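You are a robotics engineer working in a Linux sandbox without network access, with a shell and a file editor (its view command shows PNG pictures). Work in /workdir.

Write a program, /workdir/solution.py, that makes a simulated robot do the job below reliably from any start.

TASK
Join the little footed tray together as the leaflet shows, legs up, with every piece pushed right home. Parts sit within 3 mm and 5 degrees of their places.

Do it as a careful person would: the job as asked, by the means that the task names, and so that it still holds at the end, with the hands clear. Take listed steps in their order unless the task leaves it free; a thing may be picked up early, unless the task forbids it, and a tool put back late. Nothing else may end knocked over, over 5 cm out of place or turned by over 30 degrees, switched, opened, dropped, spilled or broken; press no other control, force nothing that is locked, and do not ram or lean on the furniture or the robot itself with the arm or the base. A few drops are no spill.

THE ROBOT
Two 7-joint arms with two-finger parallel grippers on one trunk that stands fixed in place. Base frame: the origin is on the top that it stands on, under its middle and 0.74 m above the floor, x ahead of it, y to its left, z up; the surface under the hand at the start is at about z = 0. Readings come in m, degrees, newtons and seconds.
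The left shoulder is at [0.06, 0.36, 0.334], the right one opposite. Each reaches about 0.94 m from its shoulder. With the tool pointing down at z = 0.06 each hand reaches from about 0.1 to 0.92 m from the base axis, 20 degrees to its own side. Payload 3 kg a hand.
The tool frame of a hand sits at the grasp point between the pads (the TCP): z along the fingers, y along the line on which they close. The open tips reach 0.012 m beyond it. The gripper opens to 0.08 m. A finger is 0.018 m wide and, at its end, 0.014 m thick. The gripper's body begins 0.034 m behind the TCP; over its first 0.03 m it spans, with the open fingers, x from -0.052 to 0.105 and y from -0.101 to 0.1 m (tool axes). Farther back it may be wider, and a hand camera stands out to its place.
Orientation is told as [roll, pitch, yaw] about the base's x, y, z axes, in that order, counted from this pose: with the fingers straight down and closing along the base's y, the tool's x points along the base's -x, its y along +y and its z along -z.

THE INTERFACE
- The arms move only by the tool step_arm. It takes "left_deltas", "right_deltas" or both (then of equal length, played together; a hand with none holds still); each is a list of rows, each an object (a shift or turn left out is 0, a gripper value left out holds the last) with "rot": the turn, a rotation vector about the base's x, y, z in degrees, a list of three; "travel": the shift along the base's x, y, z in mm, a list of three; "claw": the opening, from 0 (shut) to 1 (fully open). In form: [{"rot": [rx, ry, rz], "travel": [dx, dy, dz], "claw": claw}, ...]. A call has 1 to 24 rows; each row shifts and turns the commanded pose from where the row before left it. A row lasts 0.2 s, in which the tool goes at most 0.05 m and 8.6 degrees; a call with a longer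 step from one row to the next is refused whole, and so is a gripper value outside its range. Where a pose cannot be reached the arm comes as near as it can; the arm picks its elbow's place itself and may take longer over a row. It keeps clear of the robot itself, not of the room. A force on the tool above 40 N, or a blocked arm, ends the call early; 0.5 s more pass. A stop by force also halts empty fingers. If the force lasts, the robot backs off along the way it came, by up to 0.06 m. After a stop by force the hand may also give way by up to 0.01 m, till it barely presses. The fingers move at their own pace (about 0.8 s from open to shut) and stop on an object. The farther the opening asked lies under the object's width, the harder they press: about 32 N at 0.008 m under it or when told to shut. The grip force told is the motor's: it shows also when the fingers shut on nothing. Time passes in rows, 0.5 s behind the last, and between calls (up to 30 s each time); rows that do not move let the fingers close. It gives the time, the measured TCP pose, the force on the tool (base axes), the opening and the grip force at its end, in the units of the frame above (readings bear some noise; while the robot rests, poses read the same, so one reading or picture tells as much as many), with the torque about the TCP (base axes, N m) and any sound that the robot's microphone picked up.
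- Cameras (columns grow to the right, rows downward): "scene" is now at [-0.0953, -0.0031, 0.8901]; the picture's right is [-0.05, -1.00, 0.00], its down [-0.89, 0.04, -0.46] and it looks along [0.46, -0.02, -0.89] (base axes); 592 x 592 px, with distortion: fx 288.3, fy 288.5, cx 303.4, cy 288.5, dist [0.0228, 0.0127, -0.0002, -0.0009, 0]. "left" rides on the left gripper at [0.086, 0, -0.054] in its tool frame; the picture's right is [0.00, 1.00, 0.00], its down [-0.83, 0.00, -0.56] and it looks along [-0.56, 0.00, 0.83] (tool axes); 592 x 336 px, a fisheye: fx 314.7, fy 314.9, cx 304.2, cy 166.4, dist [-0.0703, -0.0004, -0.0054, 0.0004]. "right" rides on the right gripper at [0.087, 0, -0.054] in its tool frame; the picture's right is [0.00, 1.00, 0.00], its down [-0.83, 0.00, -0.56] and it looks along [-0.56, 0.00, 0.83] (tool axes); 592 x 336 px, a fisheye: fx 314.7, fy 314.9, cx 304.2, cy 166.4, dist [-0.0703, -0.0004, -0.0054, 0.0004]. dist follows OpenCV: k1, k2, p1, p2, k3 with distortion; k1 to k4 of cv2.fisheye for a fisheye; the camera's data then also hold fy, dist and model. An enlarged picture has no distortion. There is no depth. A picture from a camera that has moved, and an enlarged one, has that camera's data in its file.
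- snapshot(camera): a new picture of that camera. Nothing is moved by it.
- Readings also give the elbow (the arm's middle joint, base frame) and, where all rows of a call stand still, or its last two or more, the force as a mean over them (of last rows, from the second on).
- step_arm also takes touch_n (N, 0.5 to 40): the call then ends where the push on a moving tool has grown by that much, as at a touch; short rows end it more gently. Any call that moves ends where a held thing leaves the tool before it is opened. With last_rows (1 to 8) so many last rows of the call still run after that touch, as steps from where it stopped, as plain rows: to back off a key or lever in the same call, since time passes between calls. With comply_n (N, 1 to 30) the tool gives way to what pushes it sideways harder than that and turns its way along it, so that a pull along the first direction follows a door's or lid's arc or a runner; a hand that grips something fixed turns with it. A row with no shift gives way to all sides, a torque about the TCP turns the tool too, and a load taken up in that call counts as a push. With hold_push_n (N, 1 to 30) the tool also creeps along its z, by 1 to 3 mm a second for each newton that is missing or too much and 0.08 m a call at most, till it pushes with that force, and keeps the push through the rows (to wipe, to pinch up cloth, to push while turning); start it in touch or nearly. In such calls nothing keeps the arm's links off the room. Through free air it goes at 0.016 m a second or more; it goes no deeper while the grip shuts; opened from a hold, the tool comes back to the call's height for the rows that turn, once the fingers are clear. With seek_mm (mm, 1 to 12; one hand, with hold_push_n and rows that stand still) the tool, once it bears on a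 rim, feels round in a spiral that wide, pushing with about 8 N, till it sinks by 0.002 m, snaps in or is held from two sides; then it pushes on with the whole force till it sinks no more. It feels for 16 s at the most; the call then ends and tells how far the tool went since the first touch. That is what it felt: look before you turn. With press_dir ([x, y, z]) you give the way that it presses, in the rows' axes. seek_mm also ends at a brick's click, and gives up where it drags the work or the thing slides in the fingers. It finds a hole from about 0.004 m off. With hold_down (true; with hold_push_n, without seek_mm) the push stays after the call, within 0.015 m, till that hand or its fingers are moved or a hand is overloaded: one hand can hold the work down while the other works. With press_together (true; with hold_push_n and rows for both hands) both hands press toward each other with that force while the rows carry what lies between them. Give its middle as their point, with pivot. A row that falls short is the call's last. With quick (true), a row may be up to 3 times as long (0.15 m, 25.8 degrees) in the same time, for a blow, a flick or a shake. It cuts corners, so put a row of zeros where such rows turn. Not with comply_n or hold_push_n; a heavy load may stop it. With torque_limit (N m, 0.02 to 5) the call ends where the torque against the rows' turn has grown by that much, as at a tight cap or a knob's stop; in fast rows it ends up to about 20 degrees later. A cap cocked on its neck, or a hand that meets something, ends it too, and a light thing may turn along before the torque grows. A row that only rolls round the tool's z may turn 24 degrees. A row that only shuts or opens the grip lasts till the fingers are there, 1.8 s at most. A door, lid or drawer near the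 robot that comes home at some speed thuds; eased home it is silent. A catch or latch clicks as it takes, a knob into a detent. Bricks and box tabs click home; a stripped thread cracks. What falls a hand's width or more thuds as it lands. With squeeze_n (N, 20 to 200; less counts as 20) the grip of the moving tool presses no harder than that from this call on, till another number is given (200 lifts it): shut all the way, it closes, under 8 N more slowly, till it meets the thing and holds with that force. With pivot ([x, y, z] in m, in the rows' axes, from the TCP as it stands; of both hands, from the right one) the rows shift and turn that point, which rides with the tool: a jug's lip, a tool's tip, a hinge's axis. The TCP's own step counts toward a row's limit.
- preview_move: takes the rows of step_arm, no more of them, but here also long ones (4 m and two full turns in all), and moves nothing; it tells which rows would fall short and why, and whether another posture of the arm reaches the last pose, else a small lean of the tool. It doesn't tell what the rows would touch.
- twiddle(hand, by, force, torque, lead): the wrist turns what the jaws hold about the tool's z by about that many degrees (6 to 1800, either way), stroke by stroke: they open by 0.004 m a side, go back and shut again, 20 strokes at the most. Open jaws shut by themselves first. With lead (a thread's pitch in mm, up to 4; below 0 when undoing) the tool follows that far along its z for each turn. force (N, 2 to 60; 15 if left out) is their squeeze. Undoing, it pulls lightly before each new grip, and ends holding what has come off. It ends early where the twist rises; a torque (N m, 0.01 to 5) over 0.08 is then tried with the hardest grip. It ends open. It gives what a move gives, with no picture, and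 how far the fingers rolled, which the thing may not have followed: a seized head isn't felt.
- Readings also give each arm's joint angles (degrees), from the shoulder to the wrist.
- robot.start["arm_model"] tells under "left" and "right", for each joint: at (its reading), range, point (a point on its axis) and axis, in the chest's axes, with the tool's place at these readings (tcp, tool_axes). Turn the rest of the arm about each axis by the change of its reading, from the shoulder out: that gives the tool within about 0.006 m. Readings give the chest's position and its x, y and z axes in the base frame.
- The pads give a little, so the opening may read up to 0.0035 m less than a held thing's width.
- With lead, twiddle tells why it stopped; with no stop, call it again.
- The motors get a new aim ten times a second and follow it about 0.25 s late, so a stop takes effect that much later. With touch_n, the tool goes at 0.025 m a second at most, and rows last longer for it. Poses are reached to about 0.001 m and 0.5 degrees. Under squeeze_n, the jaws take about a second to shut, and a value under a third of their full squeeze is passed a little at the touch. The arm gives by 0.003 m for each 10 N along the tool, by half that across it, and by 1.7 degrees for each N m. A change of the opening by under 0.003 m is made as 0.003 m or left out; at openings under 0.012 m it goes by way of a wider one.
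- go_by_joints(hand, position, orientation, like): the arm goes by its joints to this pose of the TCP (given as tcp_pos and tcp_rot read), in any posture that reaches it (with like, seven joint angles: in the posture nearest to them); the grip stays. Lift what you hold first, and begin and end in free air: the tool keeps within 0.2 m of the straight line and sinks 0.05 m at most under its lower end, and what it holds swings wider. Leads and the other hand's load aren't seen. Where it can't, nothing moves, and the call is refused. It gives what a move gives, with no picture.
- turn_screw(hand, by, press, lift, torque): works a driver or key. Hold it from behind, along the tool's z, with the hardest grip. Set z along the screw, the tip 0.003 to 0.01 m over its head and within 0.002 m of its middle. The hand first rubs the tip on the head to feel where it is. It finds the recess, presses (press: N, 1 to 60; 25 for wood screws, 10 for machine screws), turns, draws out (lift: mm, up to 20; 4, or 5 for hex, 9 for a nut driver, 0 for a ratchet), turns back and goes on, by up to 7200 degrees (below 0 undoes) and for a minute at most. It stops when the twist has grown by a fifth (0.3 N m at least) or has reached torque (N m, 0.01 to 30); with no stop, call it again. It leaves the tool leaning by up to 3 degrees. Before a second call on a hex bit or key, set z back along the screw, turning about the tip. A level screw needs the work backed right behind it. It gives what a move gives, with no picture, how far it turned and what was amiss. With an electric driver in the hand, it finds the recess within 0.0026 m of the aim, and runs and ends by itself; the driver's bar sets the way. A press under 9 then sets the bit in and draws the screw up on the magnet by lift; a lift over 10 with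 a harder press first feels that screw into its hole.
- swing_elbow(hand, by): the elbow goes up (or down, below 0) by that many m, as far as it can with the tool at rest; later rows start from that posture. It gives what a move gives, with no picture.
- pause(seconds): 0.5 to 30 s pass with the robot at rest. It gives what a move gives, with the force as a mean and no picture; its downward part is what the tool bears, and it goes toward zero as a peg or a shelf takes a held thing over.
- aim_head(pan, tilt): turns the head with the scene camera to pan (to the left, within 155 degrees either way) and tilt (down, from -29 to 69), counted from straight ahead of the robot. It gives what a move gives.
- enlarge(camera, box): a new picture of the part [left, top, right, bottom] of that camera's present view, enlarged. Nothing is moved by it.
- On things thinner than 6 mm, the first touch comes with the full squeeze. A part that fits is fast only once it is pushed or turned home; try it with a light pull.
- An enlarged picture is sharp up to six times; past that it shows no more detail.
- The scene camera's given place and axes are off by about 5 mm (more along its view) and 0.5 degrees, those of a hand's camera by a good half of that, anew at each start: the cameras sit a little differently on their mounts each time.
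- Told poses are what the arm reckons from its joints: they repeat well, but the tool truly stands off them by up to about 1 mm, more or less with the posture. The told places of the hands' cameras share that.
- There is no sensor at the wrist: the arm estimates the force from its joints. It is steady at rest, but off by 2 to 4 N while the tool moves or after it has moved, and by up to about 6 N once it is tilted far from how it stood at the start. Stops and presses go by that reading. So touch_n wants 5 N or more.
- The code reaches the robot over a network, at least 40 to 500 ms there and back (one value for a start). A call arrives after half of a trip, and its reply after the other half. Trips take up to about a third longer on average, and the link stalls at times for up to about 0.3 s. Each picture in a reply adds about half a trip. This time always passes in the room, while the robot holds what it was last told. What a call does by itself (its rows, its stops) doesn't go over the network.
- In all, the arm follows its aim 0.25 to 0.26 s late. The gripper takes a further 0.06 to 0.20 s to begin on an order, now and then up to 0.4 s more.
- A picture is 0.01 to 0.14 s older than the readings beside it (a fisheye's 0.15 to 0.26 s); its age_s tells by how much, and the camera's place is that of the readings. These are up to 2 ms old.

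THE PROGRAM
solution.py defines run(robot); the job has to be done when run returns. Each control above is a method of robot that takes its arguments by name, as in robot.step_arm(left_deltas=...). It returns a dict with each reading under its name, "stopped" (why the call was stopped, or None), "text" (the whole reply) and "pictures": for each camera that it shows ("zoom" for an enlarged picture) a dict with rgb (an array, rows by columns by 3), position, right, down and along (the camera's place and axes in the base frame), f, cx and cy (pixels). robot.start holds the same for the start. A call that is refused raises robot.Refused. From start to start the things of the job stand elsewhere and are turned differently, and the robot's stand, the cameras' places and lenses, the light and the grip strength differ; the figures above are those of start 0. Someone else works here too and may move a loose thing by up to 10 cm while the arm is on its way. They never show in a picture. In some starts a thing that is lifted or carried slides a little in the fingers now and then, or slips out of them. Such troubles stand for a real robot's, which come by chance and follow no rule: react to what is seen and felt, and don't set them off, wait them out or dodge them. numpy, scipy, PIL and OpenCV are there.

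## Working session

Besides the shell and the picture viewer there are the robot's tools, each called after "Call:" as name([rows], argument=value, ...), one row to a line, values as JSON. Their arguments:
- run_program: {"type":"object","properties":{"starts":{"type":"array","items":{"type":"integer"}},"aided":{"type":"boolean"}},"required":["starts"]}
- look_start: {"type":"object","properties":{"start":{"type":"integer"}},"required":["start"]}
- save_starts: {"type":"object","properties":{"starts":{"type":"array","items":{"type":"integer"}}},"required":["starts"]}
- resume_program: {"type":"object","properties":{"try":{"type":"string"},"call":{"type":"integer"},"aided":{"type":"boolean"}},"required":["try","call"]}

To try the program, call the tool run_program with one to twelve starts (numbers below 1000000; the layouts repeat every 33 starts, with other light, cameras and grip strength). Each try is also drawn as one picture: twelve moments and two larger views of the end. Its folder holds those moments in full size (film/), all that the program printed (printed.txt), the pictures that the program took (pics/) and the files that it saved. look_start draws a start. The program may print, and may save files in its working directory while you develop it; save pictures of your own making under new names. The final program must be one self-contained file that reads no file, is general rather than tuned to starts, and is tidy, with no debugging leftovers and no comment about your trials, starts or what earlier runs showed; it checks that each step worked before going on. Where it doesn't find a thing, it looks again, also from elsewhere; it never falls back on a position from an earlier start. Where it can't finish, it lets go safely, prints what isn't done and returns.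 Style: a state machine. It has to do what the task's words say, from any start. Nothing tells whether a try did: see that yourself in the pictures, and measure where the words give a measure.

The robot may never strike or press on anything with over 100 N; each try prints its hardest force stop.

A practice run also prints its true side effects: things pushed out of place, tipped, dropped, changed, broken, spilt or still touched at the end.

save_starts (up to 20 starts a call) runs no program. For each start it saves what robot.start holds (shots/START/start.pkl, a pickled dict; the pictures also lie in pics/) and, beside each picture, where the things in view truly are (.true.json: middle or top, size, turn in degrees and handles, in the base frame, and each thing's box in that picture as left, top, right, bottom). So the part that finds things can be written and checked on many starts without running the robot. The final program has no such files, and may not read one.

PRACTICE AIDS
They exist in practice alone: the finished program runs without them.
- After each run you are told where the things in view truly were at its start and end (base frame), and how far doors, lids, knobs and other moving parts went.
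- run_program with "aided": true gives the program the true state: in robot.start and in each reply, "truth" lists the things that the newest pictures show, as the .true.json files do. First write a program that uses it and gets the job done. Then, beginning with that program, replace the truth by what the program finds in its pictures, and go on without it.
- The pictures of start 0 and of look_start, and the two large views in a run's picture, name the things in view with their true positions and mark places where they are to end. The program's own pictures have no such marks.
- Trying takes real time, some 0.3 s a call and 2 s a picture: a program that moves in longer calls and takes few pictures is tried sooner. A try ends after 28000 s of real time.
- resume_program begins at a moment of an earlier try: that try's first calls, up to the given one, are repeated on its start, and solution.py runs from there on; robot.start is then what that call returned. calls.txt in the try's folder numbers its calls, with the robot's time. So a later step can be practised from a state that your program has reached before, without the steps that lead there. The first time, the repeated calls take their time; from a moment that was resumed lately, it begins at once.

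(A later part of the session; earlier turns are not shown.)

```bash
cd /workdir && cat src/g_states.py
```

```text
# ---------------------------------------------------------------------------------------------
# The job, as a state machine: each state does one step, checks it and returns the next state
# ---------------------------------------------------------------------------------------------

MAX_SETBACKS = 40
FAILURES = (Trouble, ValueError, IndexError, cv2.error)  # a step that did not work, or a fit that broke down
# How far a thing that stays level, any piece (x along it) and a held piece (tool axes) may be
# off: most likely, and after a small push or slide.
LEVEL_DOUBTS = np.array([[0.8, 0.8, 0.6, 0.1, 0.1, 0.25], [5, 5, 0.8, 0.15, 0.15, 2.5]])
PIECE_DOUBTS = np.array([[0.8, 0.8, 0.7, 0.15, 0.1, 0.1], LOOSE_DOUBT])
GRIP_DOUBTS = np.array([[0.5, 0.4, 0.5, 0.1, 0.1, 0.1], [5, 0.5, 5, 0.5, 5, 0.5]])
# Where to aim, try after try, when a piece lands beside its joint: along and across the camera's view.
PROBES = ((0, 0), (1.3, 0), (-1.3, 0), (0, 0), (0, 1.3), (0, -1.3), (2.8, 0), (-2.8, 0),
          (1.5, 1.8), (-1.5, -1.8), (1.5, -1.8), (-1.5, 1.8))
HOVER = 220.0  # about how high the tool gets between a piece's stand and its seat
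AHEAD = np.array([500.0, 0.0, 0.0])
SPOTS = [np.array([x, y, 20.0]) for x in (330, 620) for y in (-560, -280, 0, 280, 560)]


class Assembler:
    def __init__(self, robot):
        self.rig, self.bench = Rig(robot), Bench()
        self.job = self.seat = self.origin = None  # the piece in hand: its job, its seat, where it lay
        self.looks = self.misses = 0  # how much looking it has cost, and how often it missed its joint
        self.focus = AHEAD  # the spot to look at after a setback
        self.leads = None  # the spots still to be searched for a lost piece
        self.inspected = None  # the news at the last look at the whole tray
        self.setbacks = 0

    def run(self):
        state = self.survey
        while state:
            try:
                state = state()
            except FAILURES as trouble:
                print(f'Setback: {trouble}.')
                self.setbacks += 1
                state = self.recover if self.setbacks < MAX_SETBACKS else self.finish

    # Getting about.

    def route(self, arm, start, goal):
        """Stops on the lowest clear way from one tool pose to another."""
        load = arm.held
        obstacles = [thing for thing in self.bench.obstacles(load) if thing is not TABLE]
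        for height in np.arange(0 if load else SAFE_HEIGHT, PARK_HEIGHT + 60, 20):
            stops = [raised(start, height), raised(goal, height)]
            tools = np.array(stops[:1] + arm.way(stops[0], stops[1:], 30))
            if ((not load or clearance(load.shape, tools @ arm.grip, obstacles + [TABLE]) > LOAD_ROOM)
                    and clearance(fingers_shape(60), tools, obstacles) > TRAVEL_ROOM
                    and arm.room(tools, obstacles) > TRAVEL_ROOM):
                break
        else:
            stops = [raised(start, 330), raised(goal, 330)]
        stops = [stop for before, stop in zip([start] + stops, stops + [goal]) if apart(before, stop).max() > 0.01]
        return stops or [goal]

    def travel(self, arm, goal, opening=None):
        arm.go(self.route(arm, arm.aim, goal), opening)

    def park(self, *arms):
        for arm in arms:
            if not arm.held and not arm.parked:
                stops = self.route(arm, arm.aim, arm.home)
                arm.go(stops if arm.reaches(stops) else [raised(arm.aim, PARK_HEIGHT)], FULL_OPENING)
                if arm.swivel > 15 or not arm.parked:
                    arm.straighten(arm.home)

    def can_go(self, arm, *stops):
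        """Gets the other hand out of the way and tells whether this one reaches the stops."""
        self.park(self.rig.other(arm))
        return arm.reaches(self.route(arm, arm.aim, stops[0]) + list(stops[1:]))

    def can_do(self, job):
        tool, target = job.grasp.tool, job.target
        return self.can_go(job.arm, stand_off(tool), tool, raised(tool, HOVER), raised(target, HOVER), target)

    # Looking.

    def look_around(self, point, distance=420.0, count=3, arm=None):
        """Views of a point from several directions, by the hand that gets round it best, or else by the head."""
        arms = sorted(self.rig.arms, key=lambda a: abs(np.linalg.norm((point - a.shoulder)[:2]) - 480))
        views = []
        for arm in [arm] if arm else arms:
            self.park(*[arm] * (arm.swivel > MAX_SWIVEL))
            for tool in self.bench.viewpoints(arm, point, distance, count):
                if self.can_go(arm, tool):
                    self.travel(arm, tool, FULL_OPENING)
                    views.append(self.rig.hand_view(arm))
            if views:
                return views
        self.park(*self.rig.arms)
        return [self.rig.scene_view(point, 260)]

    def find(self, name, shape, likely):
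        """Hunts for a standing thing with the head's camera, and then spot by spot with the hands'."""
        def views():
            self.park(*self.rig.arms)
            yield self.rig.scene_view(likely, 450)
            yield self.rig.scene_view()
            for spot in sorted(SPOTS, key=lambda spot: np.linalg.norm(spot - likely)):
                yield from self.look_around(spot, 460, 1)

        thing = Thing(name, shape, np.eye(4))
        for view in views():
            if hunt([view], thing, self.bench.things(), likely, 750) > (SEEN if self.setbacks else CLEAR):
                return thing
        raise Trouble(f'a {name} is not found')

    def tray_view(self):
        """The head camera's close view of the tray, aligned to it."""
        view = self.rig.scene_view(self.bench.panel.middle + 70 * Z, 190)
        error = CameraError(view.shot_error, (1.5, 1.5, 1.5, 0.02, 0.02, 0.1))
        refine([view], self.bench.tray(), self.bench.things(), [error], (2.5, 1.5, 0.8))
        return view

    def locate(self, views, things, doubts, frame=None):
        """Follows things; if the fit is not clear, hunts around for a better one. Tells whether they are seen."""
        first = things[0]
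        quality = follow(views, things, self.bench.things(), doubts, frame)
        if quality < (CLEAR if first not in self.bench.tray()[1:] else FAINT):
            rival = Piece(first.kind, first.pose) if isinstance(first, Piece) else Thing('', merged(things), first.pose)
            if hunt(views, rival, self.bench.things(*things), first.middle, 160) > max(SEEN, quality + 0.08):
                move_together(things, rival.pose)
                return True
        return quality > FAINT

    def locate_standing(self, views, things):
        move_together(things, levelled(things[0].pose))
        return self.locate(views, things, LEVEL_DOUBTS)

    def locate_piece(self, views, piece):
        return self.locate(views, [piece], PIECE_DOUBTS, piece.pose @ lengthwise(piece))

    def stays_joined(self, views, piece):
        """Whether a joined piece that is hard to make out still shows better than the gap it would leave."""
        scenery = self.bench.things()
        return piece.place is not None and agreement(views, [piece], scenery) > 1.3 * unveiled(views, piece, scenery)

    def locate_held(self, views, arm, doubts):
        """Measures how the piece sits in the fingers, where it may have slid or swung."""
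        piece = arm.held
        quality = follow(views, [piece], self.bench.things(), doubts, arm.pose)
        if quality < CLEAR:
            needed = max(SEEN, quality + 0.08)
            swings = [turn(Y, pitch) for pitch in (0, -15, 15, -30, 30, -50, 50, -75, 75)]
            swings += [turn(arm.grip[:3, :3] @ piece.kind.long_axis, roll) for roll in (-20, 20)]
            for swung, sink in itertools.product(swings, (0, 12)):
                rival = Piece(piece.kind, shift(z=-sink) @ arm.pose @ swung @ arm.grip)
                rival_quality = track(views, [rival], self.bench.things(piece), 1.5 * doubts[-1], arm.pose)
                if rival_quality > needed:
                    piece.pose, quality, needed = rival.pose, rival_quality, rival_quality
        arm.note_grip()
        return quality > FAINT

    def review(self, views, centre):
        """Checks each thing that the views show well, and hunts around the centre for lost pieces."""
        bench = self.bench
        if exposure(views, bench.panel, bench.things()) > 0.7:
            self.locate_standing(views, bench.tray())
        for board, *stock in map(bench.stocked, bench.boards):
            if (exposure(views, board, bench.things()) > 0.7
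                    and follow(views, [board], bench.things(), LEVEL_DOUBTS) < SEEN and stock):
                self.locate_standing(views, [board] + stock)
        for piece in bench.pieces:
            if not piece.lost and exposure(views, piece, bench.things()) > 0.6:
                piece.lost = not (self.locate_piece(views, piece) or self.stays_joined(views, piece))
                bench.book(piece, HOME if piece.place is None else 2 * HOME)
        for piece in sorted(bench.lost(), key=lambda piece: -np.ptp(piece.shape.corners, axis=0).max()):
            rivals = [Piece(piece.kind, where) for where in [piece.pose] * 2 + bench.vacancies(piece.kind)]
            qualities = [hunt(views, rivals[0], bench.things(), centre, 260)]
            qualities += [follow(views, [rival], bench.things(), PIECE_DOUBTS, rival.pose @ lengthwise(rival))
                          for rival in rivals[1:]]
            qualities *= np.array([exposure(views, rival, bench.things()) > 0.5 for rival in rivals])
            if max(qualities) > (SEEN + CLEAR) / 2:
                piece.pose, piece.lost = rivals[np.argmax(qualities)].pose, False
                bench.book(piece)

    def leads_to(self, piece):
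        """Spots where a lost piece may lie: what the head's camera suggests, then all of the table."""
        spots = sorted(SPOTS, key=lambda spot: np.linalg.norm(spot - piece.middle))
        for spot in [piece.middle * [1, 1, 0]] + spots:
            self.park(*self.rig.arms)
            rival = Piece(piece.kind, piece.pose)
            if hunt([self.rig.scene_view(spot, 220)], rival, self.bench.things(), spot, 260) > SEEN:
                piece.pose = rival.pose
                yield piece.middle
        yield from spots

    def news(self):
        """What calls for a new look at the whole tray when it changes."""
        return self.bench.next_kind(), self.setbacks, self.rig.thuds

    # The states: finding out where things are.

    def survey(self):
        """Finds the leaflet's stand, the panel and the two boards."""
        rig, bench = self.rig, self.bench
        for arm in rig.arms:
            arm.go([raised(arm.aim, PARK_HEIGHT), arm.home], FULL_OPENING)
        leaflet = Thing('leaflet', LEAFLET, np.eye(4))
        for point in (None, 0.4 * AHEAD):
            if not bench.leaflet and hunt([rig.scene_view(point, 400)], leaflet, [], 0.6 * AHEAD, 750) > SEEN:
                bench.leaflet = leaflet
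        bench.panel = self.find('panel', PANEL, AHEAD)
        bench.boards.append(self.find('board', LOADED_BOARD, bench.panel.middle))
        bench.boards.append(self.find('board', LOADED_BOARD, 2 * bench.panel.middle - bench.boards[0].middle))
        return self.calibrate

    def calibrate(self):
        """Adjusts the cameras' mounts and the standing things to views from all cameras, and finds the pieces."""
        rig, bench = self.rig, self.bench
        self.park(*rig.arms)
        whole, views = rig.scene_view(), [rig.scene_view(bench.panel.middle, 480)]
        centres = [transform(board.pose, np.array([0, 35, 10])) for board in bench.boards]
        looks = [self.look_around(centre) for centre in centres]
        views += sum(looks, [])
        for arm in rig.arms:
            if not any(view.mount_error is arm.mount_error for view in views):
                views += self.look_around(bench.panel.middle, arm=arm)
        things = [bench.panel] + bench.boards
        adjust(views, things, bench.things(), [rig.scene_error] + [arm.mount_error for arm in rig.arms])
        if min(agreement(views, [thing], bench.things()) for thing in things) < FAINT:
            raise Trouble('the pictures do not agree')
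        if bench.leaflet:
            track([whole], [bench.leaflet], bench.things(), STANDING_DOUBT)
        for board in bench.boards:
            board.shape = BOARD
            bench.pieces += [Piece(kind, board.pose @ where) for kind in LEAFLET_ORDER for where in kind.shelf]
        for board, look, centre in zip(bench.boards, looks, centres):
            bench.pieces.append(Piece(RUNNER, board.pose @ RUNNER_REST, lost=True))
            self.review(look, centre)
        return self.choose

    def search(self):
        """Looks closely at the spot in doubt."""
        centre = self.focus * [1, 1, 0] + 20 * Z
        self.review(self.look_around(centre), centre)
        return self.choose

    def sweep(self):
        """Follows the next lead to a lost piece."""
        for self.focus in self.leads:
            return self.search
        return self.finish

    # The states: taking a piece.

    def choose(self):
        """Picks the next piece in the leaflet's order, and the hand and the grasp for it."""
        bench, arms = self.bench, self.rig.arms
        kind = bench.next_kind()
        if self.setbacks < MAX_SETBACKS and bench.tray()[1:] and self.inspected != self.news():
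            return self.inspect
        if self.setbacks >= MAX_SETBACKS or kind is None:
            return self.finish
        for piece in bench.lost(kind):
            self.leads = self.leads or self.leads_to(piece)
            return self.sweep
        self.leads = None
        self.park(*[arm for arm in arms if arm.swivel > MAX_SWIVEL])
        strays, pieces = bench.strays(), bench.loose(kind)
        others = [piece for piece in pieces if piece not in strays]
        for job in itertools.chain(bench.jobs(arms, strays), bench.jobs(arms, others)):
            if self.can_do(job):
                self.job = job
                return self.approach if job.grasp.hold else self.drag
        self.focus = pieces[0].middle
        raise Trouble(f'no hand can take a {kind.name}')

    def approach(self):
        """Stops short of the piece and looks where exactly it is."""
        arm, piece, grasp = self.job[:3]
        self.focus, expected = piece.middle, piece.pose
        piece.failures += 1
        self.travel(arm, stand_off(grasp.tool), FULL_OPENING)
        piece.lost = not self.locate([self.rig.hand_view(arm)], [piece], LEVEL_DOUBTS)
        if piece.lost or (apart(expected @ lengthwise(piece), piece.pose @ lengthwise(piece)) > (2.5, 4)).any():
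            self.focus = piece.middle
            raise Trouble(f'the {piece.name} is not where it was')
        self.job = self.job._replace(grasp=grasp._replace(tool=piece.pose @ inverse(expected) @ grasp.tool))
        return self.grasp

    def grasp(self):
        """Takes the piece and lifts it; one that already sticks in its joint is only set right and pressed home."""
        arm, piece, grasp = self.job[:3]
        arm.go([stand_off(grasp.tool)], grasp.opening)
        unladen = arm.load
        self.close_on(arm, piece, grasp)
        self.looks = self.misses = 0
        self.origin, self.seat = piece.pose, self.bench.joint_of(piece)
        if self.seat:
            arm.feel(self.hover_pose(self.height_left()), step=2.0, force=9)
            return self.press
        if arm.feel(shift(z=20) @ arm.aim, force=12) or arm.load - unladen > 4 + piece.failures / 2:
            if not arm.empty:
                arm.feel(self.origin @ inverse(arm.grip), step=4.0)
                self.let_go(arm)
            raise Trouble(f'the {piece.name} does not come up freely')
        return self.carry

    def close_on(self, arm, piece, grasp):
        """Goes in from the stand-off and shuts the fingers, which square the piece up between them."""
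        if arm.feel(grasp.tool) and apart(arm.pose, grasp.tool)[0] > 3:
            raise Trouble(f'the fingers met something on the way to the {piece.name}')
        if arm.set_opening(0) or not -3.5 < arm.gap - grasp.hold.width < 6:
            arm.set_opening(grasp.opening)
            raise Trouble(f'the fingers missed the {piece.name}')
        arm.held, arm.hold = piece, grasp.hold
        arm.grip = squared(inverse(arm.pose) @ piece.pose, grasp.hold, arm.askew)
        piece.pose = arm.pose @ arm.grip

    def let_go(self, arm):
        arm.held = None
        arm.set_opening(arm.gap + 14)
        off, clear = retreat(arm.aim)
        arm.feel(off, force=15)
        arm.go([clear], FULL_OPENING)

    # The states: joining a piece.

    def hover_pose(self, height):
        """The tool's pose that holds the piece that high above its seat."""
        return self.bench.panel.pose @ shift(z=height) @ self.seat.goal @ inverse(self.job.arm.grip)

    def leeway(self):
        """The shift by which a leg comes down outside its corner, to pass the aprons' ends."""
        outward = np.sign(self.seat.goal[:3, 3]) * [2.5, 2.5, 0] * (self.job.piece.kind is LEG)
        return shift(*self.bench.panel.pose[:3, :3] @ outward)

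    def height_left(self):
        middle = self.job.piece.shape.middle
        return (self.job.piece.middle - transform(self.bench.panel.pose @ self.seat.goal, middle))[2]

    def carry(self):
        """Brings the held piece over a seat, or to whatever detour it needs."""
        arm, piece, place = self.job.arm, self.job.piece, self.job.place
        if piece.kind is not self.bench.next_kind() or self.looks > len(PROBES) + 4:
            return self.set_down
        for self.seat, _ in up_to(8, self.bench.placements(arm, piece, arm.grip, arm.gap, place, GRIP_SLACK)):
            hover = self.leeway() @ raised(self.hover_pose(piece.kind.entry + 20), SAFE_HEIGHT)
            if not arm.askew and self.can_go(arm, hover, self.hover_pose(0)):
                self.job = self.job._replace(place=self.seat.place)
                self.travel(arm, hover)
                return self.line_up
        return self.hand_over

    def line_up(self):
        """Measures the held piece and the tray in one picture."""
        arm, piece = self.job.arm, self.job.piece
        self.focus, before = self.bench.panel.middle, self.hover_pose(0)
        self.looks += 1
        views = [self.rig.hand_view(arm)]
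        if not self.locate_standing(views, self.bench.tray()):
            self.looks += 6
            raise Trouble('the tray is not where it was')
        if not self.locate_held(views + [self.tray_view()], arm, GRIP_DOUBTS):
            self.looks += 4
            raise Trouble(f'the {piece.name} is not in the fingers as it was')
        return self.carry if (apart(before, self.hover_pose(0)) > (4, 2.5)).any() else self.insert

    def insert(self):
        """Lowers the piece into its joint by feel."""
        arm, piece, entry = self.job.arm, self.job.piece, self.job.piece.kind.entry
        along, across = PROBES[self.misses % len(PROBES)]
        probe = shift(*turn(Z, heading(arm.pose[:3, :3] @ HAND_CAMERA_AXIS))[:3, :3] @ (along, across, 0))
        above, lined_up = (probe @ self.hover_pose(entry + height) for height in (12, 3))
        arm.go([self.leeway() @ raised(above, arm.aim[2, 3])])
        if not arm.feel(self.leeway() @ above):
            arm.go([above, lined_up], step=5.0)
            lag = difference(piece.pose, lined_up @ arm.grip) * [1, 1, 0, 0, 0, 1]
            lined_up = displaced(lined_up @ arm.grip, 0.7 * lag) @ inverse(arm.grip)
            arm.play([lined_up], pressing=True)
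            arm.feel(shift(z=-entry - 4.5) @ lined_up, step=2.0 if entry < 20 else 3.0, force=9)
        return self.press if self.height_left() < piece.kind.bite else self.withdraw

    def press(self):
        """Pushes the piece right home."""
        arm = self.job.arm
        if self.height_left() > 2.0:
            arm.feel(shift(z=-self.height_left() - 5) @ arm.aim, step=2.0, force=20)
        if self.height_left() > 2.5:
            return self.withdraw
        arm.play(line_between(arm.aim, shift(z=-3) @ arm.aim, 1.0), pressing=True)
        return self.release

    def withdraw(self):
        """Lifts a piece that did not go in, for another try."""
        arm, piece = self.job.arm, self.job.piece
        self.misses += 1
        arm.feel(raised(arm.aim, arm.pose[2, 3] + max(piece.kind.entry - self.height_left(), 0) + 8), force=15)
        if arm.empty:
            raise Trouble(f'the {piece.name} slipped out')
        return self.carry

    def release(self):
        """Lets go, backs off and looks whether the piece sits right home, and the others still do."""
        arm, piece, bench = self.job.arm, self.job.piece, self.bench
        arm.play(line_between(arm.aim, arm.pose, 2.0), pressing=True)
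        self.let_go(arm)
        self.focus, piece.pose, piece.place = bench.panel.middle, bench.panel.pose @ self.seat.goal, self.seat.place
        views = [self.rig.hand_view(arm)]
        seen = self.locate_standing(views, bench.tray())
        views.append(self.tray_view())
        piece.lost = not (seen and self.locate_piece(views, piece))
        bench.book(piece)
        if piece.place is None:
            raise Trouble(f'the {piece.name} does not look home')
        print(f'Joined a {piece.name}.')
        for other in bench.tray()[1:]:
            if exposure(views, other, bench.things()) > 0.45 and agreement(views, [other], bench.things()) < FAINT:
                raise Trouble(f'a joined {other.name} is not where it was')
        return self.choose

    # The states: detours and setbacks.

    def hand_over(self):
        """Passes the piece to the other hand, which takes it the way it has to go in."""
        giver, piece = self.job.arm, self.job.piece
        taker = self.rig.other(giver)
        ways = [] if giver.askew else list(up_to(8, self.bench.handovers(giver, taker, piece, giver.grip, giver.gap)))
        sure = (way for way in ways if self.can_do(way.job))
        for where, (_, _, grasp, target, place) in itertools.chain(sure, ways):
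            waiting = backed(grasp.tool, 90)
            if self.can_go(giver, where @ inverse(giver.grip)):
                self.travel(giver, where @ inverse(giver.grip))
                if self.can_go(taker, waiting, grasp.tool):
                    break
        else:
            return self.set_down
        self.looks += 3
        self.travel(taker, waiting, FULL_OPENING)
        views = [self.rig.hand_view(giver), self.rig.hand_view(taker)]
        if not self.locate_held(views, giver, GRIP_DOUBTS + [1, 1, 1, 3, 1, 1]):
            self.looks += 6
            raise Trouble(f'the {piece.name} is not in the fingers as it was')
        grasp = grasp._replace(tool=piece.pose @ inverse(where) @ grasp.tool)
        taker.go([backed(grasp.tool, 60)], grasp.opening)
        self.close_on(taker, piece, grasp)
        self.job = Job(taker, piece, grasp, target, place)
        self.let_go(giver)
        self.park(giver)
        return self.carry

    def set_down(self):
        """Lays the held piece on a free spot, or else back where it was."""
        arm, piece = self.job.arm, self.job.piece
        self.setbacks += 1
        for tool in [*up_to(8, self.bench.free_spots(arm, piece, arm.grip, arm.gap)), self.origin @ inverse(arm.grip)]:
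            above = shift(z=70) @ tool
            if arm.room([tool], self.bench.obstacles(piece)) > 0 and self.can_go(arm, above, tool):
                self.travel(arm, above)
                arm.feel(shift(z=-4) @ tool, step=4.0, force=6)
                self.let_go(arm)
                self.focus = piece.middle
                return self.search
        raise Trouble(f'there is no spot for the {piece.name}')

    def drag(self):
        """Makes room round a piece that the fingers cannot get at, by drawing a thing along under their tips."""
        arm, thing, grasp, target, _ = self.job
        self.setbacks += 1
        move = shift(*(target - grasp.tool)[:2, 3])
        self.travel(arm, raised(grasp.tool, SAFE_HEIGHT), 0)
        if not arm.feel(shift(z=10) @ grasp.tool) and arm.feel(shift(z=-6) @ grasp.tool, step=2.0, force=6):
            pressed = shift(z=-2) @ arm.aim
            arm.play([pressed] * 2, pressing=True)
            arm.play(line_between(pressed, move @ pressed, 5.0), pressing=True, touch_n=14)
            move_together(self.bench.carried_by(thing), shift(*(arm.pose - pressed)[:2, 3]) @ thing.pose)
        arm.feel(raised(arm.aim, SAFE_HEIGHT), force=20)
        self.focus = thing.middle
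        return self.search

    def recover(self):
        """After a setback: backs the empty hands off, and looks again."""
        self.leads = None
        self.rig.call('pause', seconds=1.0)
        for arm in self.rig.arms:
            if arm.held and arm.empty:
                self.focus, arm.held.lost, arm.held = arm.held.middle, True, None
            if not arm.held and arm.pose[2, 3] < 300:
                ways_out = backed(arm.aim, 50), shift(z=50) @ arm.aim
                arm.feel(max(ways_out, key=lambda tool: min(arm.room([tool], self.bench.obstacles()), 0)), force=20)
        if not self.bench.pieces:
            self.bench = Bench()
            return self.survey
        return self.step_aside if any(arm.held for arm in self.rig.arms) else self.search

    def step_aside(self):
        """Takes the held piece back over where it came from, or high up to unwind the arm, and looks for the tray."""
        arm = self.job.arm
        self.looks += 2
        self.park(self.rig.other(arm))
        arm.feel(raised(arm.aim, SAFE_HEIGHT + 50), force=15)
        if arm.swivel > MAX_SWIVEL:
            arm.play(line_between(arm.aim, raised(arm.aim, PARK_HEIGHT), CARRY))
            arm.straighten(arm.perch(arm.polar(arm.aim)[1]))
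        else:
            self.travel(arm, raised(self.job.grasp.tool, SAFE_HEIGHT + 50))
        self.locate_standing([self.rig.scene_view(self.bench.panel.middle, 300)], self.bench.tray())
        return self.carry

    def inspect(self):
        """Looks at the whole tray from three sides."""
        self.focus, joined = self.bench.panel.middle, len(self.bench.tray())
        self.review(self.look_around(self.focus + 50 * Z, 380), self.focus)
        self.setbacks += len(self.bench.tray()) < joined
        self.inspected = self.news()
        return self.choose

    def finish(self):
        """Lays down what is still held, takes the hands away and reports."""
        for arm in self.rig.arms:
            with suppress(*FAILURES):
                if arm.held:
                    self.set_down()
            with suppress(*FAILURES):
                if arm.held:
                    arm.feel(shift(z=-arm.aim[2, 3]) @ arm.aim, force=6)
                    self.let_go(arm)
                self.park(arm)
        joined = Counter(piece.kind for piece in self.bench.pieces if piece.place is not None)
        missing = [f'{len(kind.places) - joined[kind]} x {kind.name}' for kind in LEAFLET_ORDER
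                   if joined[kind] < len(kind.places)]
        print('Not joined: ' + ', '.join(missing) if missing else 'The tray is joined.')


def run(robot):
    Assembler(robot).run()
```

```bash
cd /workdir && cat src/f_plan.py; cat /tmp/cyc2.py
```

```text
# ---------------------------------------------------------------------------------------------
# Planning: which hand takes which piece, how, and where to
# ---------------------------------------------------------------------------------------------

MAX_STRAIN = 3.0  # beyond it, the robot is not even asked whether it reaches a pose
SAFE_HEIGHT = 155.0  # of the tool: its fingers are then above every piece, wherever it stands
PALM_ROOM, FINGER_ROOM, TRAVEL_ROOM = 4.0, 1.2, 18.0
GRIP_SLACK = 2.2  # how much of that room a grip may lose by turning out other than planned
LOAD_ROOM = 30.0  # round a carried piece, which may slide in the fingers
HOME = 1.8  # how far above its place a piece may seem to be and still count as right home

Grasp = namedtuple('Grasp', 'cost tool hold opening')
Seat = namedtuple('Seat', 'place goal')  # the goal is the piece's pose in the panel's frame
Job = namedtuple('Job', 'arm piece grasp target place', defaults=(None, None))  # the target is a tool pose
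Handover = namedtuple('Handover', 'where job')  # the piece's pose in the air; the taker's job from there
CELL = 5.0
GRID = np.stack(np.meshgrid(np.arange(0, 1000, CELL), np.arange(-900, 900, CELL), indexing='ij'), -1)
DICE = np.random.default_rng(0)


def up_to(count, items):
    return itertools.islice(items, count)


def raised(frame, height):
    return shift(z=max(height - frame[2, 3], 0)) @ frame


def backed(tool, distance):
    return tool @ shift(z=-distance)


def retreat(tool):
    """The two stops on the hand's way back after letting go."""
    return [backed(tool, 35), shift(z=15) @ backed(tool, 65)]


def stand_off(tool):
    """Where the hand stops to look before it goes in along its own axis."""
    return backed(tool, np.clip((SAFE_HEIGHT - tool[2, 3]) / max(-tool[2, 2], 0.3), 70, 170))


def righted(kind, where, hold):
    """The pose of a piece that leans in its holder or its joint, once the fingers have stood it up."""
    closing = where[:3, :3] @ hold.axis
    if not kind.footed or where[2, 2] < 0.9 or hold.axis is Z:
        return where
    return pose(where[:3, 3], (swing(closing, closing * [1, 1, 0]) @ where)[:3, :3])


def squared(grip, hold, askew=False):
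    """A piece's pose in the tool's frame, once the fingers have squared it up between them."""
    point, axis = transform(grip, hold.point), grip[:3, :3] @ hold.axis
    aligned = axis * [0, 1, 1] if askew else np.sign(axis[1]) * Y
    return shift(*point * [1, 0, 1]) @ swing(axis, aligned) @ shift(*-point) @ grip


def blinding(kind, where, tool):
    """Whether a grasp brings the piece so near to the hand's camera that it hides most of the view."""
    lens = transform(inverse(where) @ tool, HAND_CAMERA)
    return np.linalg.norm(lens - np.clip(lens, *kind.shape.bounds)) < 30


def grasps(kind, where):
    """Ways to take a piece at this pose from above, whether or not there is room for them."""
    found = []
    for hold, sign in itertools.product(kind.holds, (1, -1)):
        frame = righted(kind, where, hold)
        closing = sign * frame[:3, :3] @ hold.axis
        slope = abs(90 - angle_between(closing, Z))
        if slope > 50:
            continue
        for ease in (0, 0.35, 0.7, 1) if slope > 4 else (0,):
            across = unit(closing * [1, 1, 1 - ease])
            down = unit(across * across[2] - Z)
            upright = pose(transform(frame, hold.point), np.c_[np.cross(across, down), across, down])
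            end_unseen = hold.point[0] * (frame[:3, 0] @ upright[:3, 0]) < 0
            for pitch in (0, -15, 15, -30, 30, -45, 45, -58, 58):
                tool = upright @ turn(Y, pitch)
                cost = hold.cost + end_unseen + 1.5 * blinding(kind, frame, tool) + abs(pitch) / 150 + ease * slope / 30
                found.append(Grasp(cost, tool, hold, hold.width + 20))
    return found


def fitted_in(arm, grasp, piece, obstacles):
    """The grasp as deep and as wide open as there is room for; None if there is none."""
    width, pinched = grasp.hold.width, Piece(piece.kind, righted(piece.kind, piece.pose, grasp.hold))
    near = [thing for thing in obstacles if clearance(fingers_shape(50), grasp.tool, [thing]) < 60]
    for tool in (backed(grasp.tool, distance) for distance in range(15)):
        if (clearance(fingers_shape(width), tool, near) < FINGER_ROOM
                or any(clearance(pad, tool, [pinched]) > -0.2 for pad in pad_shapes(width))):
            continue
        way_in = [backed(tool, distance) for distance in (0, 15, 35, 60, 100)]
        for spare in (20, 30, 13, 8):
            if clearance(fingers_shape(width + spare), way_in, near + [piece]) >= FINGER_ROOM:
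                ways = way_in + [stand_off(tool)] + [shift(z=height) @ tool for height in (30, 70, 130)]
                if min(arm.room(ways, obstacles), arm.room(way_in, [piece])) < PALM_ROOM:
                    return None
                return grasp._replace(tool=tool, opening=width + spare)
    return None


def has_room(arm, tool, width, obstacles, slack=0.0):
    """Whether the hand can come down to this pose, open there and back off."""
    way = [shift(z=height) @ tool for height in (0, 20, 45, 80, 130)] + retreat(tool)
    return (clearance(fingers_shape(round(width) + 14), way, obstacles) >= FINGER_ROOM - slack
            and arm.room(way, obstacles) >= PALM_ROOM - slack)


def lift_strain(arm, tools):
    """The strain at the tool poses, above them and behind them, whichever is most."""
    return arm.strain([tools, shift(z=110) @ tools, retreat(tools)[1]]).max(0)


def grip_of(job):
    """The piece's pose in the tool's frame, once it is grasped."""
    return squared(inverse(job.grasp.tool) @ job.piece.pose, job.grasp.hold)


def hesitation(piece):
    """A random cost that grows with the failures at a piece, so that other ways get their turn."""
    return piece.failures * DICE.uniform(0.1, 0.5)


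def on_grid(values, points):
    """The values of a map over GRID under the points."""
    cells = np.clip(np.round((points[..., :2] - GRID[0, 0]) / CELL).astype(int), 0, np.array(values.shape) - 1)
    return values[cells[..., 0], cells[..., 1]]


def rest_poses(piece, grip, width):
    """A held piece lowered to the ground at the origin: on a face that the fingers leave free, or as it hangs."""
    hanging, length = TOOL_DOWN @ grip, piece.kind.long_axis
    level = swing(piece.pose[:3, :3] @ length, piece.pose[:3, :3] @ length * [1, 1, 0]) @ piece.pose
    faces = [face for face in np.r_[np.eye(3), -np.eye(3)] if face @ length == 0 or face @ length * length[2] > 0]
    poses = [swing(hanging[:3, :3] @ face, Z) @ hanging for face in faces]
    for where in sorted(poses, key=lambda where: lean(where @ inverse(grip)))[:2] + [level]:
        corners = transform(where, piece.shape.corners)
        where = shift(*-corners.mean(0)[:2], -corners[:, 2].min()) @ where
        jutting = 2 * FINGER_ROOM - clearance(fingers_shape(round(width) + 14), where @ inverse(grip), [TABLE])
        if jutting < 16:
            yield shift(z=max(jutting, 0)) @ where


def fingertip_poses(thing):
    """Tool poses that set the shut fingertips on top of a thing, the most central and upright first."""
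    frame, length = thing.pose @ lengthwise(thing), np.ptp(thing.shape.corners, axis=0).max()
    for share, pitch, yaw in itertools.product((0, -0.2, 0.2, -0.35, 0.35), (0, -25, 25), range(0, 360, 30)):
        above = transform(frame, share * length * X) + 200 * Z
        top = above - cast(above, -Z[None], [thing])[0][0] * Z
        if np.isfinite(top).all():
            yield (shift(*top) @ turn(Z, heading(frame[:, 0]) + yaw) @ TOOL_DOWN @ turn(Y, pitch)
                   @ shift(9 * np.sign(pitch), 0, -FINGER_TIP))


def meeting_poses(giver, taker, giver_tool, taker_tool):
    """Poses in the air for a piece with two tools on it (given in its frame), easiest first."""
    wrists = [transform(tool, -200 * Z) for tool in (giver_tool, taker_tool)]
    up = unit(-giver_tool[:3, 2] - taker_tool[:3, 2])
    leftward = unit(np.cross(np.cross(up, (wrists[0] - wrists[1]) * giver.sign), up))
    frame = pose((giver_tool[:3, 3] + taker_tool[:3, 3]) / 2, np.c_[np.cross(leftward, up), leftward, up])
    poses = np.array([shift(x, y, z) @ turn(Z, yaw) @ inverse(frame) for x in (560, 480, 400) for y in (-90, 0, 90)
                      for z in (230, 280, 330) for yaw in (-25, 0, 25)])
    strains = np.maximum(giver.strain(poses @ giver_tool), taker.strain(poses @ taker_tool))
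    return [poses[n] for n in np.argsort(strains + poses[:, 2, 3] / 2000) if strains[n] < 0.8]


def hands_part(giver_tool, giver_gap, taker_tool, taker_gap):
    """Whether two hands on one piece keep clear of each other, also on their ways in and out."""
    for tool, gap, other, other_gap in ((giver_tool, giver_gap, taker_tool, taker_gap),
                                        (taker_tool, taker_gap, giver_tool, giver_gap)):
        way = [backed(tool, distance) for distance in (0, 20, 45, 80)]
        still = [Thing('palm', PALM, other), Thing('fingers', fingers_shape(round(other_gap)), other)]
        if min(clearance(shape, way, still) for shape in (PALM, fingers_shape(round(gap)))) < 6:
            return False
    return True


class Bench:
    """What is known to be where, and what follows from it for the hands."""

    def __init__(self):
        self.panel, self.boards, self.leaflet, self.pieces = None, [], None, []

    def things(self, *without):
        everything = [self.panel, self.leaflet] + self.boards + [p for p in self.pieces if not p.lost]
        return [thing for thing in everything if thing and thing not in without]

    def obstacles(self, *without):
        return self.things(*without) + [TRUNK, TABLE]

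    def tray(self):
        return [self.panel] + [piece for piece in self.pieces if piece.place is not None]

    def stocked(self, board):
        """The board with the pieces that are still on their stands."""
        return [board] + [piece for piece in self.loose()
                          if any(coincide(piece, piece.pose, board.pose @ where, 4, 8) for where in piece.kind.shelf)]

    def lost(self, kind=None):
        return [piece for piece in self.pieces if piece.lost and kind in (None, piece.kind)]

    def strays(self):
        """The loose pieces that lie on the tray."""
        space = Thing('tray', TRAY_SPACE, self.panel.pose)
        return [piece for piece in self.loose() if clearance(piece.shape, piece.pose, [space]) < 0]

    def loose(self, kind=None):
        return [p for p in self.pieces if p.place is None and not p.lost and kind in (None, p.kind)]

    def seats(self, kind):
        taken = [piece.place for piece in self.pieces if piece.kind is kind]
        return [Seat(place, where @ spin) for place, where in enumerate(kind.places) if place not in taken
                for spin in kind.symmetries]

    def vacancies(self, kind):
        """The poses of the free places and of the empty stands."""
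        stands = [board.pose @ where for board in self.boards for where in kind.shelf]
        return ([self.panel.pose @ seat.goal for seat in self.seats(kind)[::len(kind.symmetries)]]
                + [where for where in stands if not any(coincide(p, p.pose, where) for p in self.loose(kind))])

    def next_kind(self):
        return next((kind for kind in LEAFLET_ORDER if self.seats(kind)), None)

    def misfit(self, piece):
        """The seat nearest to where the piece is, and how far its worst corner is from there."""
        kind, local = piece.kind, inverse(self.panel.pose) @ piece.pose
        seats = [Seat(place, where @ spin) for place, where in enumerate(kind.places) for spin in kind.symmetries]
        errors = [transform(local, kind.shape.corners) - transform(seat.goal, kind.shape.corners) for seat in seats]
        best = int(np.argmin([np.linalg.norm(error, axis=1).max() for error in errors]))
        return seats[best], errors[best]

    def seat_of(self, piece, height, top=np.inf):
        """The seat that the piece is in: no corner (up to its own height top) is more than height above home."""
        seat, errors = self.misfit(piece)
        errors = errors[piece.shape.corners[:, 2] < top]
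        inside = np.linalg.norm(errors[:, :2], axis=1).max() < 5.0 and -3.5 < errors[:, 2].max() < height
        return seat if inside and not piece.lost else None

    def joint_of(self, piece):
        """The seat in whose joint a piece of the present step sticks, be it askew or not right home."""
        return self.seat_of(piece, piece.kind.bite, top=15) if piece.kind is self.next_kind() else None

    def book(self, piece, height=HOME):
        """Notes whether the piece is joined: that is, whether it sits right home in a place."""
        seat, piece.place = self.seat_of(piece, height), None
        if seat:
            piece.place, piece.pose = seat.place, self.panel.pose @ seat.goal

    def burdens(self, piece):
        """The other loose pieces that are in the way of lifting this one."""
        lifted = [shift(z=height) @ piece.pose for height in (6, 15, 30)]
        return [other for other in self.loose()
                if other is not piece and clearance(piece.shape, lifted, [other]) < -1.5]

    def blockers(self, arms, piece):
        """The loose pieces that lie on a piece, or else the fewest without which it could be taken."""
        near = [other for other in self.loose()
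                if other is not piece and clearance(piece.shape, piece.pose, [other]) < 95]
        found = self.burdens(piece)
        for count in (1, 2, 3):
            if not found and any(self.takings(arms, [piece], *near)):
                groups = [group for group in itertools.combinations(near, count)
                          if any(self.takings(arms, [piece], *group))]
                found = [other for other in near if any(other in group for group in groups)]
        return found

    def seat_strains(self, arm, kind, grips):
        """The free seats, the tool's pose at each for each grip, and the strain there."""
        seats = self.seats(kind)
        tools = self.panel.pose @ np.array([seat.goal for seat in seats]) @ inverse(grips)[:, None]
        return seats, tools, lift_strain(arm, tools)

    def placements(self, arm, piece, grip, width, preferred=None, slack=0.0):
        """The seats that a piece can be brought to with this grip, with the tool's pose there, best first."""
        seats, (tools,), (strains,) = self.seat_strains(arm, piece.kind, [grip])
        costs = strains + [0.6 * (seat.place != preferred) for seat in seats]
        others = [other for other in self.loose() if other is not piece]
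        return ((seats[n], tools[n]) for n in np.argsort(costs)
                if strains[n] < MAX_STRAIN and has_room(arm, tools[n], width, self.obstacles(piece), slack)
                and clearance(piece.shape, [shift(z=z) @ tools[n] @ grip for z in (0, 30, 60)], others) > 2)

    def ranked_jobs(self, arms, pieces):
        """Jobs that take a piece to a place in one go, cheapest first, whether or not there is room."""
        options, table = [], np.full((len(pieces), len(pieces[0].kind.places)), 12.0)
        for (row, piece), arm in itertools.product(enumerate(pieces), arms):
            ways = grasps(piece.kind, piece.pose)
            tools = np.array([grasp.tool for grasp in ways])
            seats, ends, strains = self.seat_strains(arm, piece.kind, inverse(tools) @ piece.pose)
            at_piece = lift_strain(arm, tools)[:, None]
            costs = strains + at_piece + np.array([[grasp.cost + hesitation(piece)] for grasp in ways])
            costs += np.linalg.norm(ends[..., :3, 3] - tools[:, None, :3, 3], axis=2) / 1000
            costs += np.abs(tools[:, None, :3, 0] - ends[..., :3, 0]).sum(2) / 30 + lean(ends) / 70
            for way, number in np.argwhere(np.maximum(strains, at_piece) < MAX_STRAIN):
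                place = seats[number].place
                options.append((costs[way, number], row, place, arm, ways[way]))
                table[row, place] = min(table[row, place], costs[way, number])
        shares = set(zip(*linear_sum_assignment(table ** 2)))
        options.sort(key=lambda option: option[0] + 0.6 * (option[1:3] not in shares))
        jobs = {}
        for _, row, place, arm, grasp in options:
            jobs.setdefault((arm, id(grasp)), Job(arm, pieces[row], grasp, place=place))
        return jobs.values()

    def feasible(self, jobs, *ignored):
        """Those of the jobs that the hand has room for, with their grasps fitted in."""
        for job in jobs:
            grasp = fitted_in(job.arm, job.grasp, job.piece, self.obstacles(job.piece, *ignored))
            if grasp:
                yield job._replace(grasp=grasp)

    def takings(self, arms, pieces, *ignored):
        """Jobs that just take one of the pieces up, easiest first."""
        options = []
        for arm, piece in itertools.product(arms, pieces):
            ways = grasps(piece.kind, piece.pose)
            strains = lift_strain(arm, np.array([grasp.tool for grasp in ways]))
            options += [(strain + grasp.cost + hesitation(piece), Job(arm, piece, grasp))
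                        for strain, grasp in zip(strains, ways) if strain < MAX_STRAIN]
        return self.feasible((job for _, job in sorted(options, key=lambda option: option[0])), *ignored)

    def jobs(self, arms, pieces):
        """Ways to go on with one of the pieces, best first: straight to its seat, by way of the other
        hand, by laying it or its neighbour elsewhere, or by dragging it to where it can be taken."""
        free = [piece for piece in pieces if not self.burdens(piece)]
        due = [piece for piece in free if piece.kind is self.next_kind()]
        for job in self.feasible(self.ranked_jobs(arms, due) if due else []):
            for _, tool in up_to(2, self.placements(job.arm, job.piece, grip_of(job), job.grasp.hold.width, job.place)):
                yield job._replace(target=tool)
        for job in up_to(40, self.takings(arms, due)):
            taker = arms[job.arm is arms[0]]
            for where, _ in up_to(1, self.handovers(job.arm, taker, job.piece, grip_of(job), job.grasp.hold.width)):
                yield job._replace(target=where @ inverse(grip_of(job)))
        yield from self.clearings(arms, free)
        for piece in pieces:
            yield from self.clearings(arms, [other for other in self.blockers(arms, piece) if not self.burdens(other)])
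        for piece in pieces:
            yield from self.draggings(arms, piece)

    def handovers(self, giver, taker, piece, grip, width):
        """Ways to pass a piece to the other hand such that this one can bring it to a seat."""
        ways_up = {round(spin[2, 2]): spin for spin in piece.kind.symmetries}.values()
        ways = [grasp._replace(tool=inverse(spin) @ grasp.tool)
                for spin in ways_up for grasp in grasps(piece.kind, spin)]
        _, tools, strains = self.seat_strains(taker, piece.kind, inverse([grasp.tool for grasp in ways]))
        costs = (strains + lean(tools) / 70).min(1) + [grasp.cost for grasp in ways]
        obstacles = self.obstacles(piece)
        for grasp in (ways[n] for n in np.argsort(costs) if strains[n].min() < strains.min() + 1.2):
            if (not hands_part(inverse(grip), width + 14, grasp.tool, grasp.opening)
                    or clearance(PALM, grasp.tool, [Thing('piece', piece.shape, np.eye(4))]) < PALM_ROOM):
                continue
            for seat, target in up_to(1, self.placements(taker, piece, inverse(grasp.tool), grasp.hold.width)):
                for where in meeting_poses(giver, taker, inverse(grip), grasp.tool):
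                    hands = (giver, where @ inverse(grip)), (taker, where @ grasp.tool)
                    rooms = (arm.room([tool, backed(tool, 90)], obstacles) for arm, tool in hands)
                    if clearance(piece.shape, where, obstacles) > 1.5 * LOAD_ROOM and min(rooms) > TRAVEL_ROOM:
                        yield Handover(where, Job(taker, piece, grasp._replace(tool=hands[1][1]), target, seat.place))
                        break

    def on_table(self, points):
        """Whether the points are surely over the table: between the things that stand on it."""
        feet = [transform(thing.pose, thing.shape.corners)[:, :2] for thing in self.things(*self.pieces)]
        return Delaunay(np.concatenate(feet + [ARM_BASES])).find_simplex(points[..., :2]) >= 0

    def ground(self, piece):
        """Maps over GRID: the height, the way to the next step or the table's rim, and that to tall things."""
        eye = 1e5 * Z
        rays = unit(np.c_[GRID.reshape(-1, 2), np.zeros(GRID.size // 2)] - eye)
        heights = (eye[2] + cast(eye, rays, self.obstacles(piece))[0] * rays[:, 2]).reshape(GRID.shape[:2])
        flat = self.on_table(GRID) & (heights < 9) & (ndimage.morphological_gradient(heights, 2) < 1)
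        return heights, CELL * ndimage.distance_transform_edt(flat), CELL * ndimage.distance_transform_edt(heights < 45)

    def free_spots(self, arm, piece, grip, width):
        """Tool poses that lay a held piece in the open, on the table or on a board."""
        heights, margins, openness = self.ground(piece)
        points = np.r_[piece.shape.corners, inner_points(piece.shape, 40, DICE)]
        for rest in rest_poses(piece, grip, width):
            spots = np.array([turn(Z, yaw) @ rest for yaw in range(0, 360, 10)])[DICE.integers(36, size=20000)]
            spots[:, :3, 3] += DICE.choice(np.dstack([GRID, heights])[margins > 12], len(spots))
            under = points @ spots[:, :3, :3].transpose(0, 2, 1) + spots[:, None, :3, 3]
            margin, tools = on_grid(margins, under).min(1), spots @ inverse(grip)
            costs = lift_strain(arm, tools) + np.linalg.norm(spots[:, :2, 3] - piece.middle[:2], axis=1) / 900
            costs -= np.minimum(margin, 35) / 50 + np.minimum(on_grid(openness, under).mean(1), 130) / 100
            for tool in tools[margin > 9][np.argsort(costs[margin > 9])[:250]]:
                if lift_strain(arm, tool) < MAX_STRAIN and has_room(arm, tool, width, self.obstacles(piece)):
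                    yield tool

    def clearings(self, arms, pieces):
        """Jobs that lay one of the pieces elsewhere."""
        for job in up_to(10, self.takings(arms, pieces)):
            for tool in up_to(2, self.free_spots(job.arm, job.piece, grip_of(job), job.grasp.hold.width)):
                yield job._replace(target=tool)

    def carried_by(self, thing):
        """The thing with all that is joined to it."""
        return self.tray() if thing is self.panel else [thing]

    def frees(self, arms, piece, thing, move):
        """Whether the piece could be taken after that move of a thing."""
        group, before = self.carried_by(thing), thing.pose
        move_together(group, move @ before)
        freed = any(self.takings(arms, [piece]))
        move_together(group, before)
        return freed

    def draggings(self, arms, piece):
        """Jobs that draw the piece or the tray along under the shut fingertips, till the piece can be taken."""
        for thing, distance in [(piece, 15), (piece, 30), (piece, 55), (piece, 80), (self.panel, 15), (self.panel, 30),
                                (piece, 120), (piece, 170)]:
            others = self.obstacles(*self.carried_by(thing))
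            for bearing in heading((thing.pose @ lengthwise(thing))[:, 0]) + DICE.permutation(range(0, 360, 30)):
                move = shift(*turn(Z, bearing)[:3, 0] * distance)
                way = line_between(shift(z=3) @ thing.pose, shift(z=3) @ move @ thing.pose, 10)
                if (clearance(thing.shape, way, others) < 0 or not self.on_table(transform(move, thing.middle))
                        or not self.frees(arms, piece, thing, move)):
                    continue
                for tool, arm in itertools.product(fingertip_poses(thing), arms):
                    stops = line_between(tool, move @ tool, 20)
                    if (lift_strain(arm, np.array([tool] + stops)).max() < 1.2
                            and has_room(arm, tool, 0, self.obstacles(thing))
                            and all(has_room(arm, stop, 0, others) for stop in stops)):
                        yield Job(arm, thing, Grasp(0, tool, None, 0), move @ tool)
                        break

    def viewpoints(self, arm, point, distance, count=3):
        """Tool poses from which the hand's camera sees a point, from directions far apart."""
        found = []
        for yaw in range(0, 360, 15):
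            tool = shift(*point) @ turn(Z, yaw) @ TOOL_DOWN @ shift(*-(HAND_CAMERA + distance * HAND_CAMERA_AXIS))
            eye = transform(tool, HAND_CAMERA)
            walls = [thing for thing in (self.leaflet, TRUNK) if thing]
            if (arm.strain(tool) < 0.5 and cast(eye, unit(point - eye)[None], walls)[0][0] > distance
                    and min(arm.room([tool], self.obstacles()),
                            clearance(fingers_shape(80), tool, self.obstacles())) > TRAVEL_ROOM):
                found.append(tool)
        found.sort(key=lambda tool: arm.polar(tool)[5])
        chosen = [found[int(n)] for n in np.unique(np.linspace(0, len(found) - 1, count).round())] if found else []
        ends = [abs(arm.polar(tool)[5] - arm.polar(arm.aim)[5]) for tool in chosen]
        return chosen[::-1] if chosen and ends[-1] < ends[0] else chosen
import numpy as np, time
from scipy.spatial.transform import Rotation as Ro
PLAN=[(2.3,32)]*8+[(3.0,28)]*8+[(0,0)]*4
def run(R):
    t0=time.time(); rng=np.random.default_rng(2)
    c=np.array([522.,-59.]); yaw=14.04; Ry=Ro.from_euler('z',yaw,degrees=True)
    r=R.pause(seconds=0.5); st=dict(at=np.array(r['right_tcp_pos'])*1000,rot=Ro.from_euler('xyz',r['right_tcp_rot'],degrees=True))
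    def go(pts,**k):
        rows=[]
        for p,q,claw,step in pts:
            if not isinstance(q,Ro): q=Ro.from_euler('z',q,degrees=True)
            d=np.array(p)-st['at']; w=(q*st['rot'].inv()).as_rotvec(degrees=True)
            n=int(max(np.linalg.norm(d)/step,np.linalg.norm(w)/8))+1
            for i in range(n): rows.append(dict(travel=(d/n).tolist(),rot=(w/n).tolist(),claw=claw))
            st['at']=np.array(p,float); st['rot']=q
        for i in range(0,len(rows),24):
            r=R.step_arm(right_deltas=rows[i:i+24],**k)
            if r['stopped'] or 'heard' in r['text']: raise StopIteration(str(r['stopped'])+[l for l in r['text'].split('\n')+['heard'] if 'heard' in l][0])
        return r
    W=lambda x,y,z: Ry.apply([x,y,z])+[*c,0]
    O=0.42
    try:
        go([([*st['at'][:2],185],st['rot'],O,40)])
        for n,(ang,piv) in enumerate(PLAN):
            sx,sy=((1,-1),(1,1),(-1,1),(-1,-1))[n%4]; x,y=103*sx,70*sy
            hy=yaw+(90 if n//4%2==0 else 0)
            go([([*st['at'][:2],165],st['rot'],O,30),(W(x,y,165),hy,O,45),(W(x,y,165),hy,O,45),(W(x,y,107),hy,O,25),(W(x,y,107),hy,O,25),(W(x,y,107),hy,O,25)])
            go([(W(x,y,107),hy,0,25)]*2)
            b=rng.choice([-.8,.8])*sx
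            go([(W(x,y,110),hy,0,5),(W(x+b,y,110),hy,0,5),(W(x+b,y,103),hy,0,2),(W(x+b,y,103),hy,0,2)])
            r=R.pause(seconds=0.5); p=np.array(r['right_tcp_pos'])*1000; q=Ro.from_euler('xyz',r['right_tcp_rot'],degrees=True)
            go([(p,q,0,2)])
            T=Ro.from_rotvec(Ry.apply([0,sx*ang,0]),degrees=True); pv=p-[0,0,87-piv]
            p2=pv+T.apply(p-pv)+[0,0,0.5*(ang>0)]
            r=go([(p2,T*q,0,1.2),(p2,T*q,0,1.2)])
            got=(Ro.from_euler('xyz',r['right_tcp_rot'],degrees=True)*q.inv()).as_rotvec(degrees=True)
            print(n,ang,'bias',b*sx,'tilt',Ry.inv().apply(got).round(1),'F',Ry.inv().apply(r['right_force']).round(1))
            go([(p2,T*q,0.375,4)]*2)
            go([(W(x,y,187),hy,0.375,25),(W(x,y,187),hy,1,25),(W(x,y,187),hy,1,25)]); R.pause(seconds=0.5)
            R.enlarge(camera='right',box=[128,0,464,336])
        print('done %.0fs'%(time.time()-t0))
    except StopIteration as e:
        print('EVENT at visit',n,e)
```

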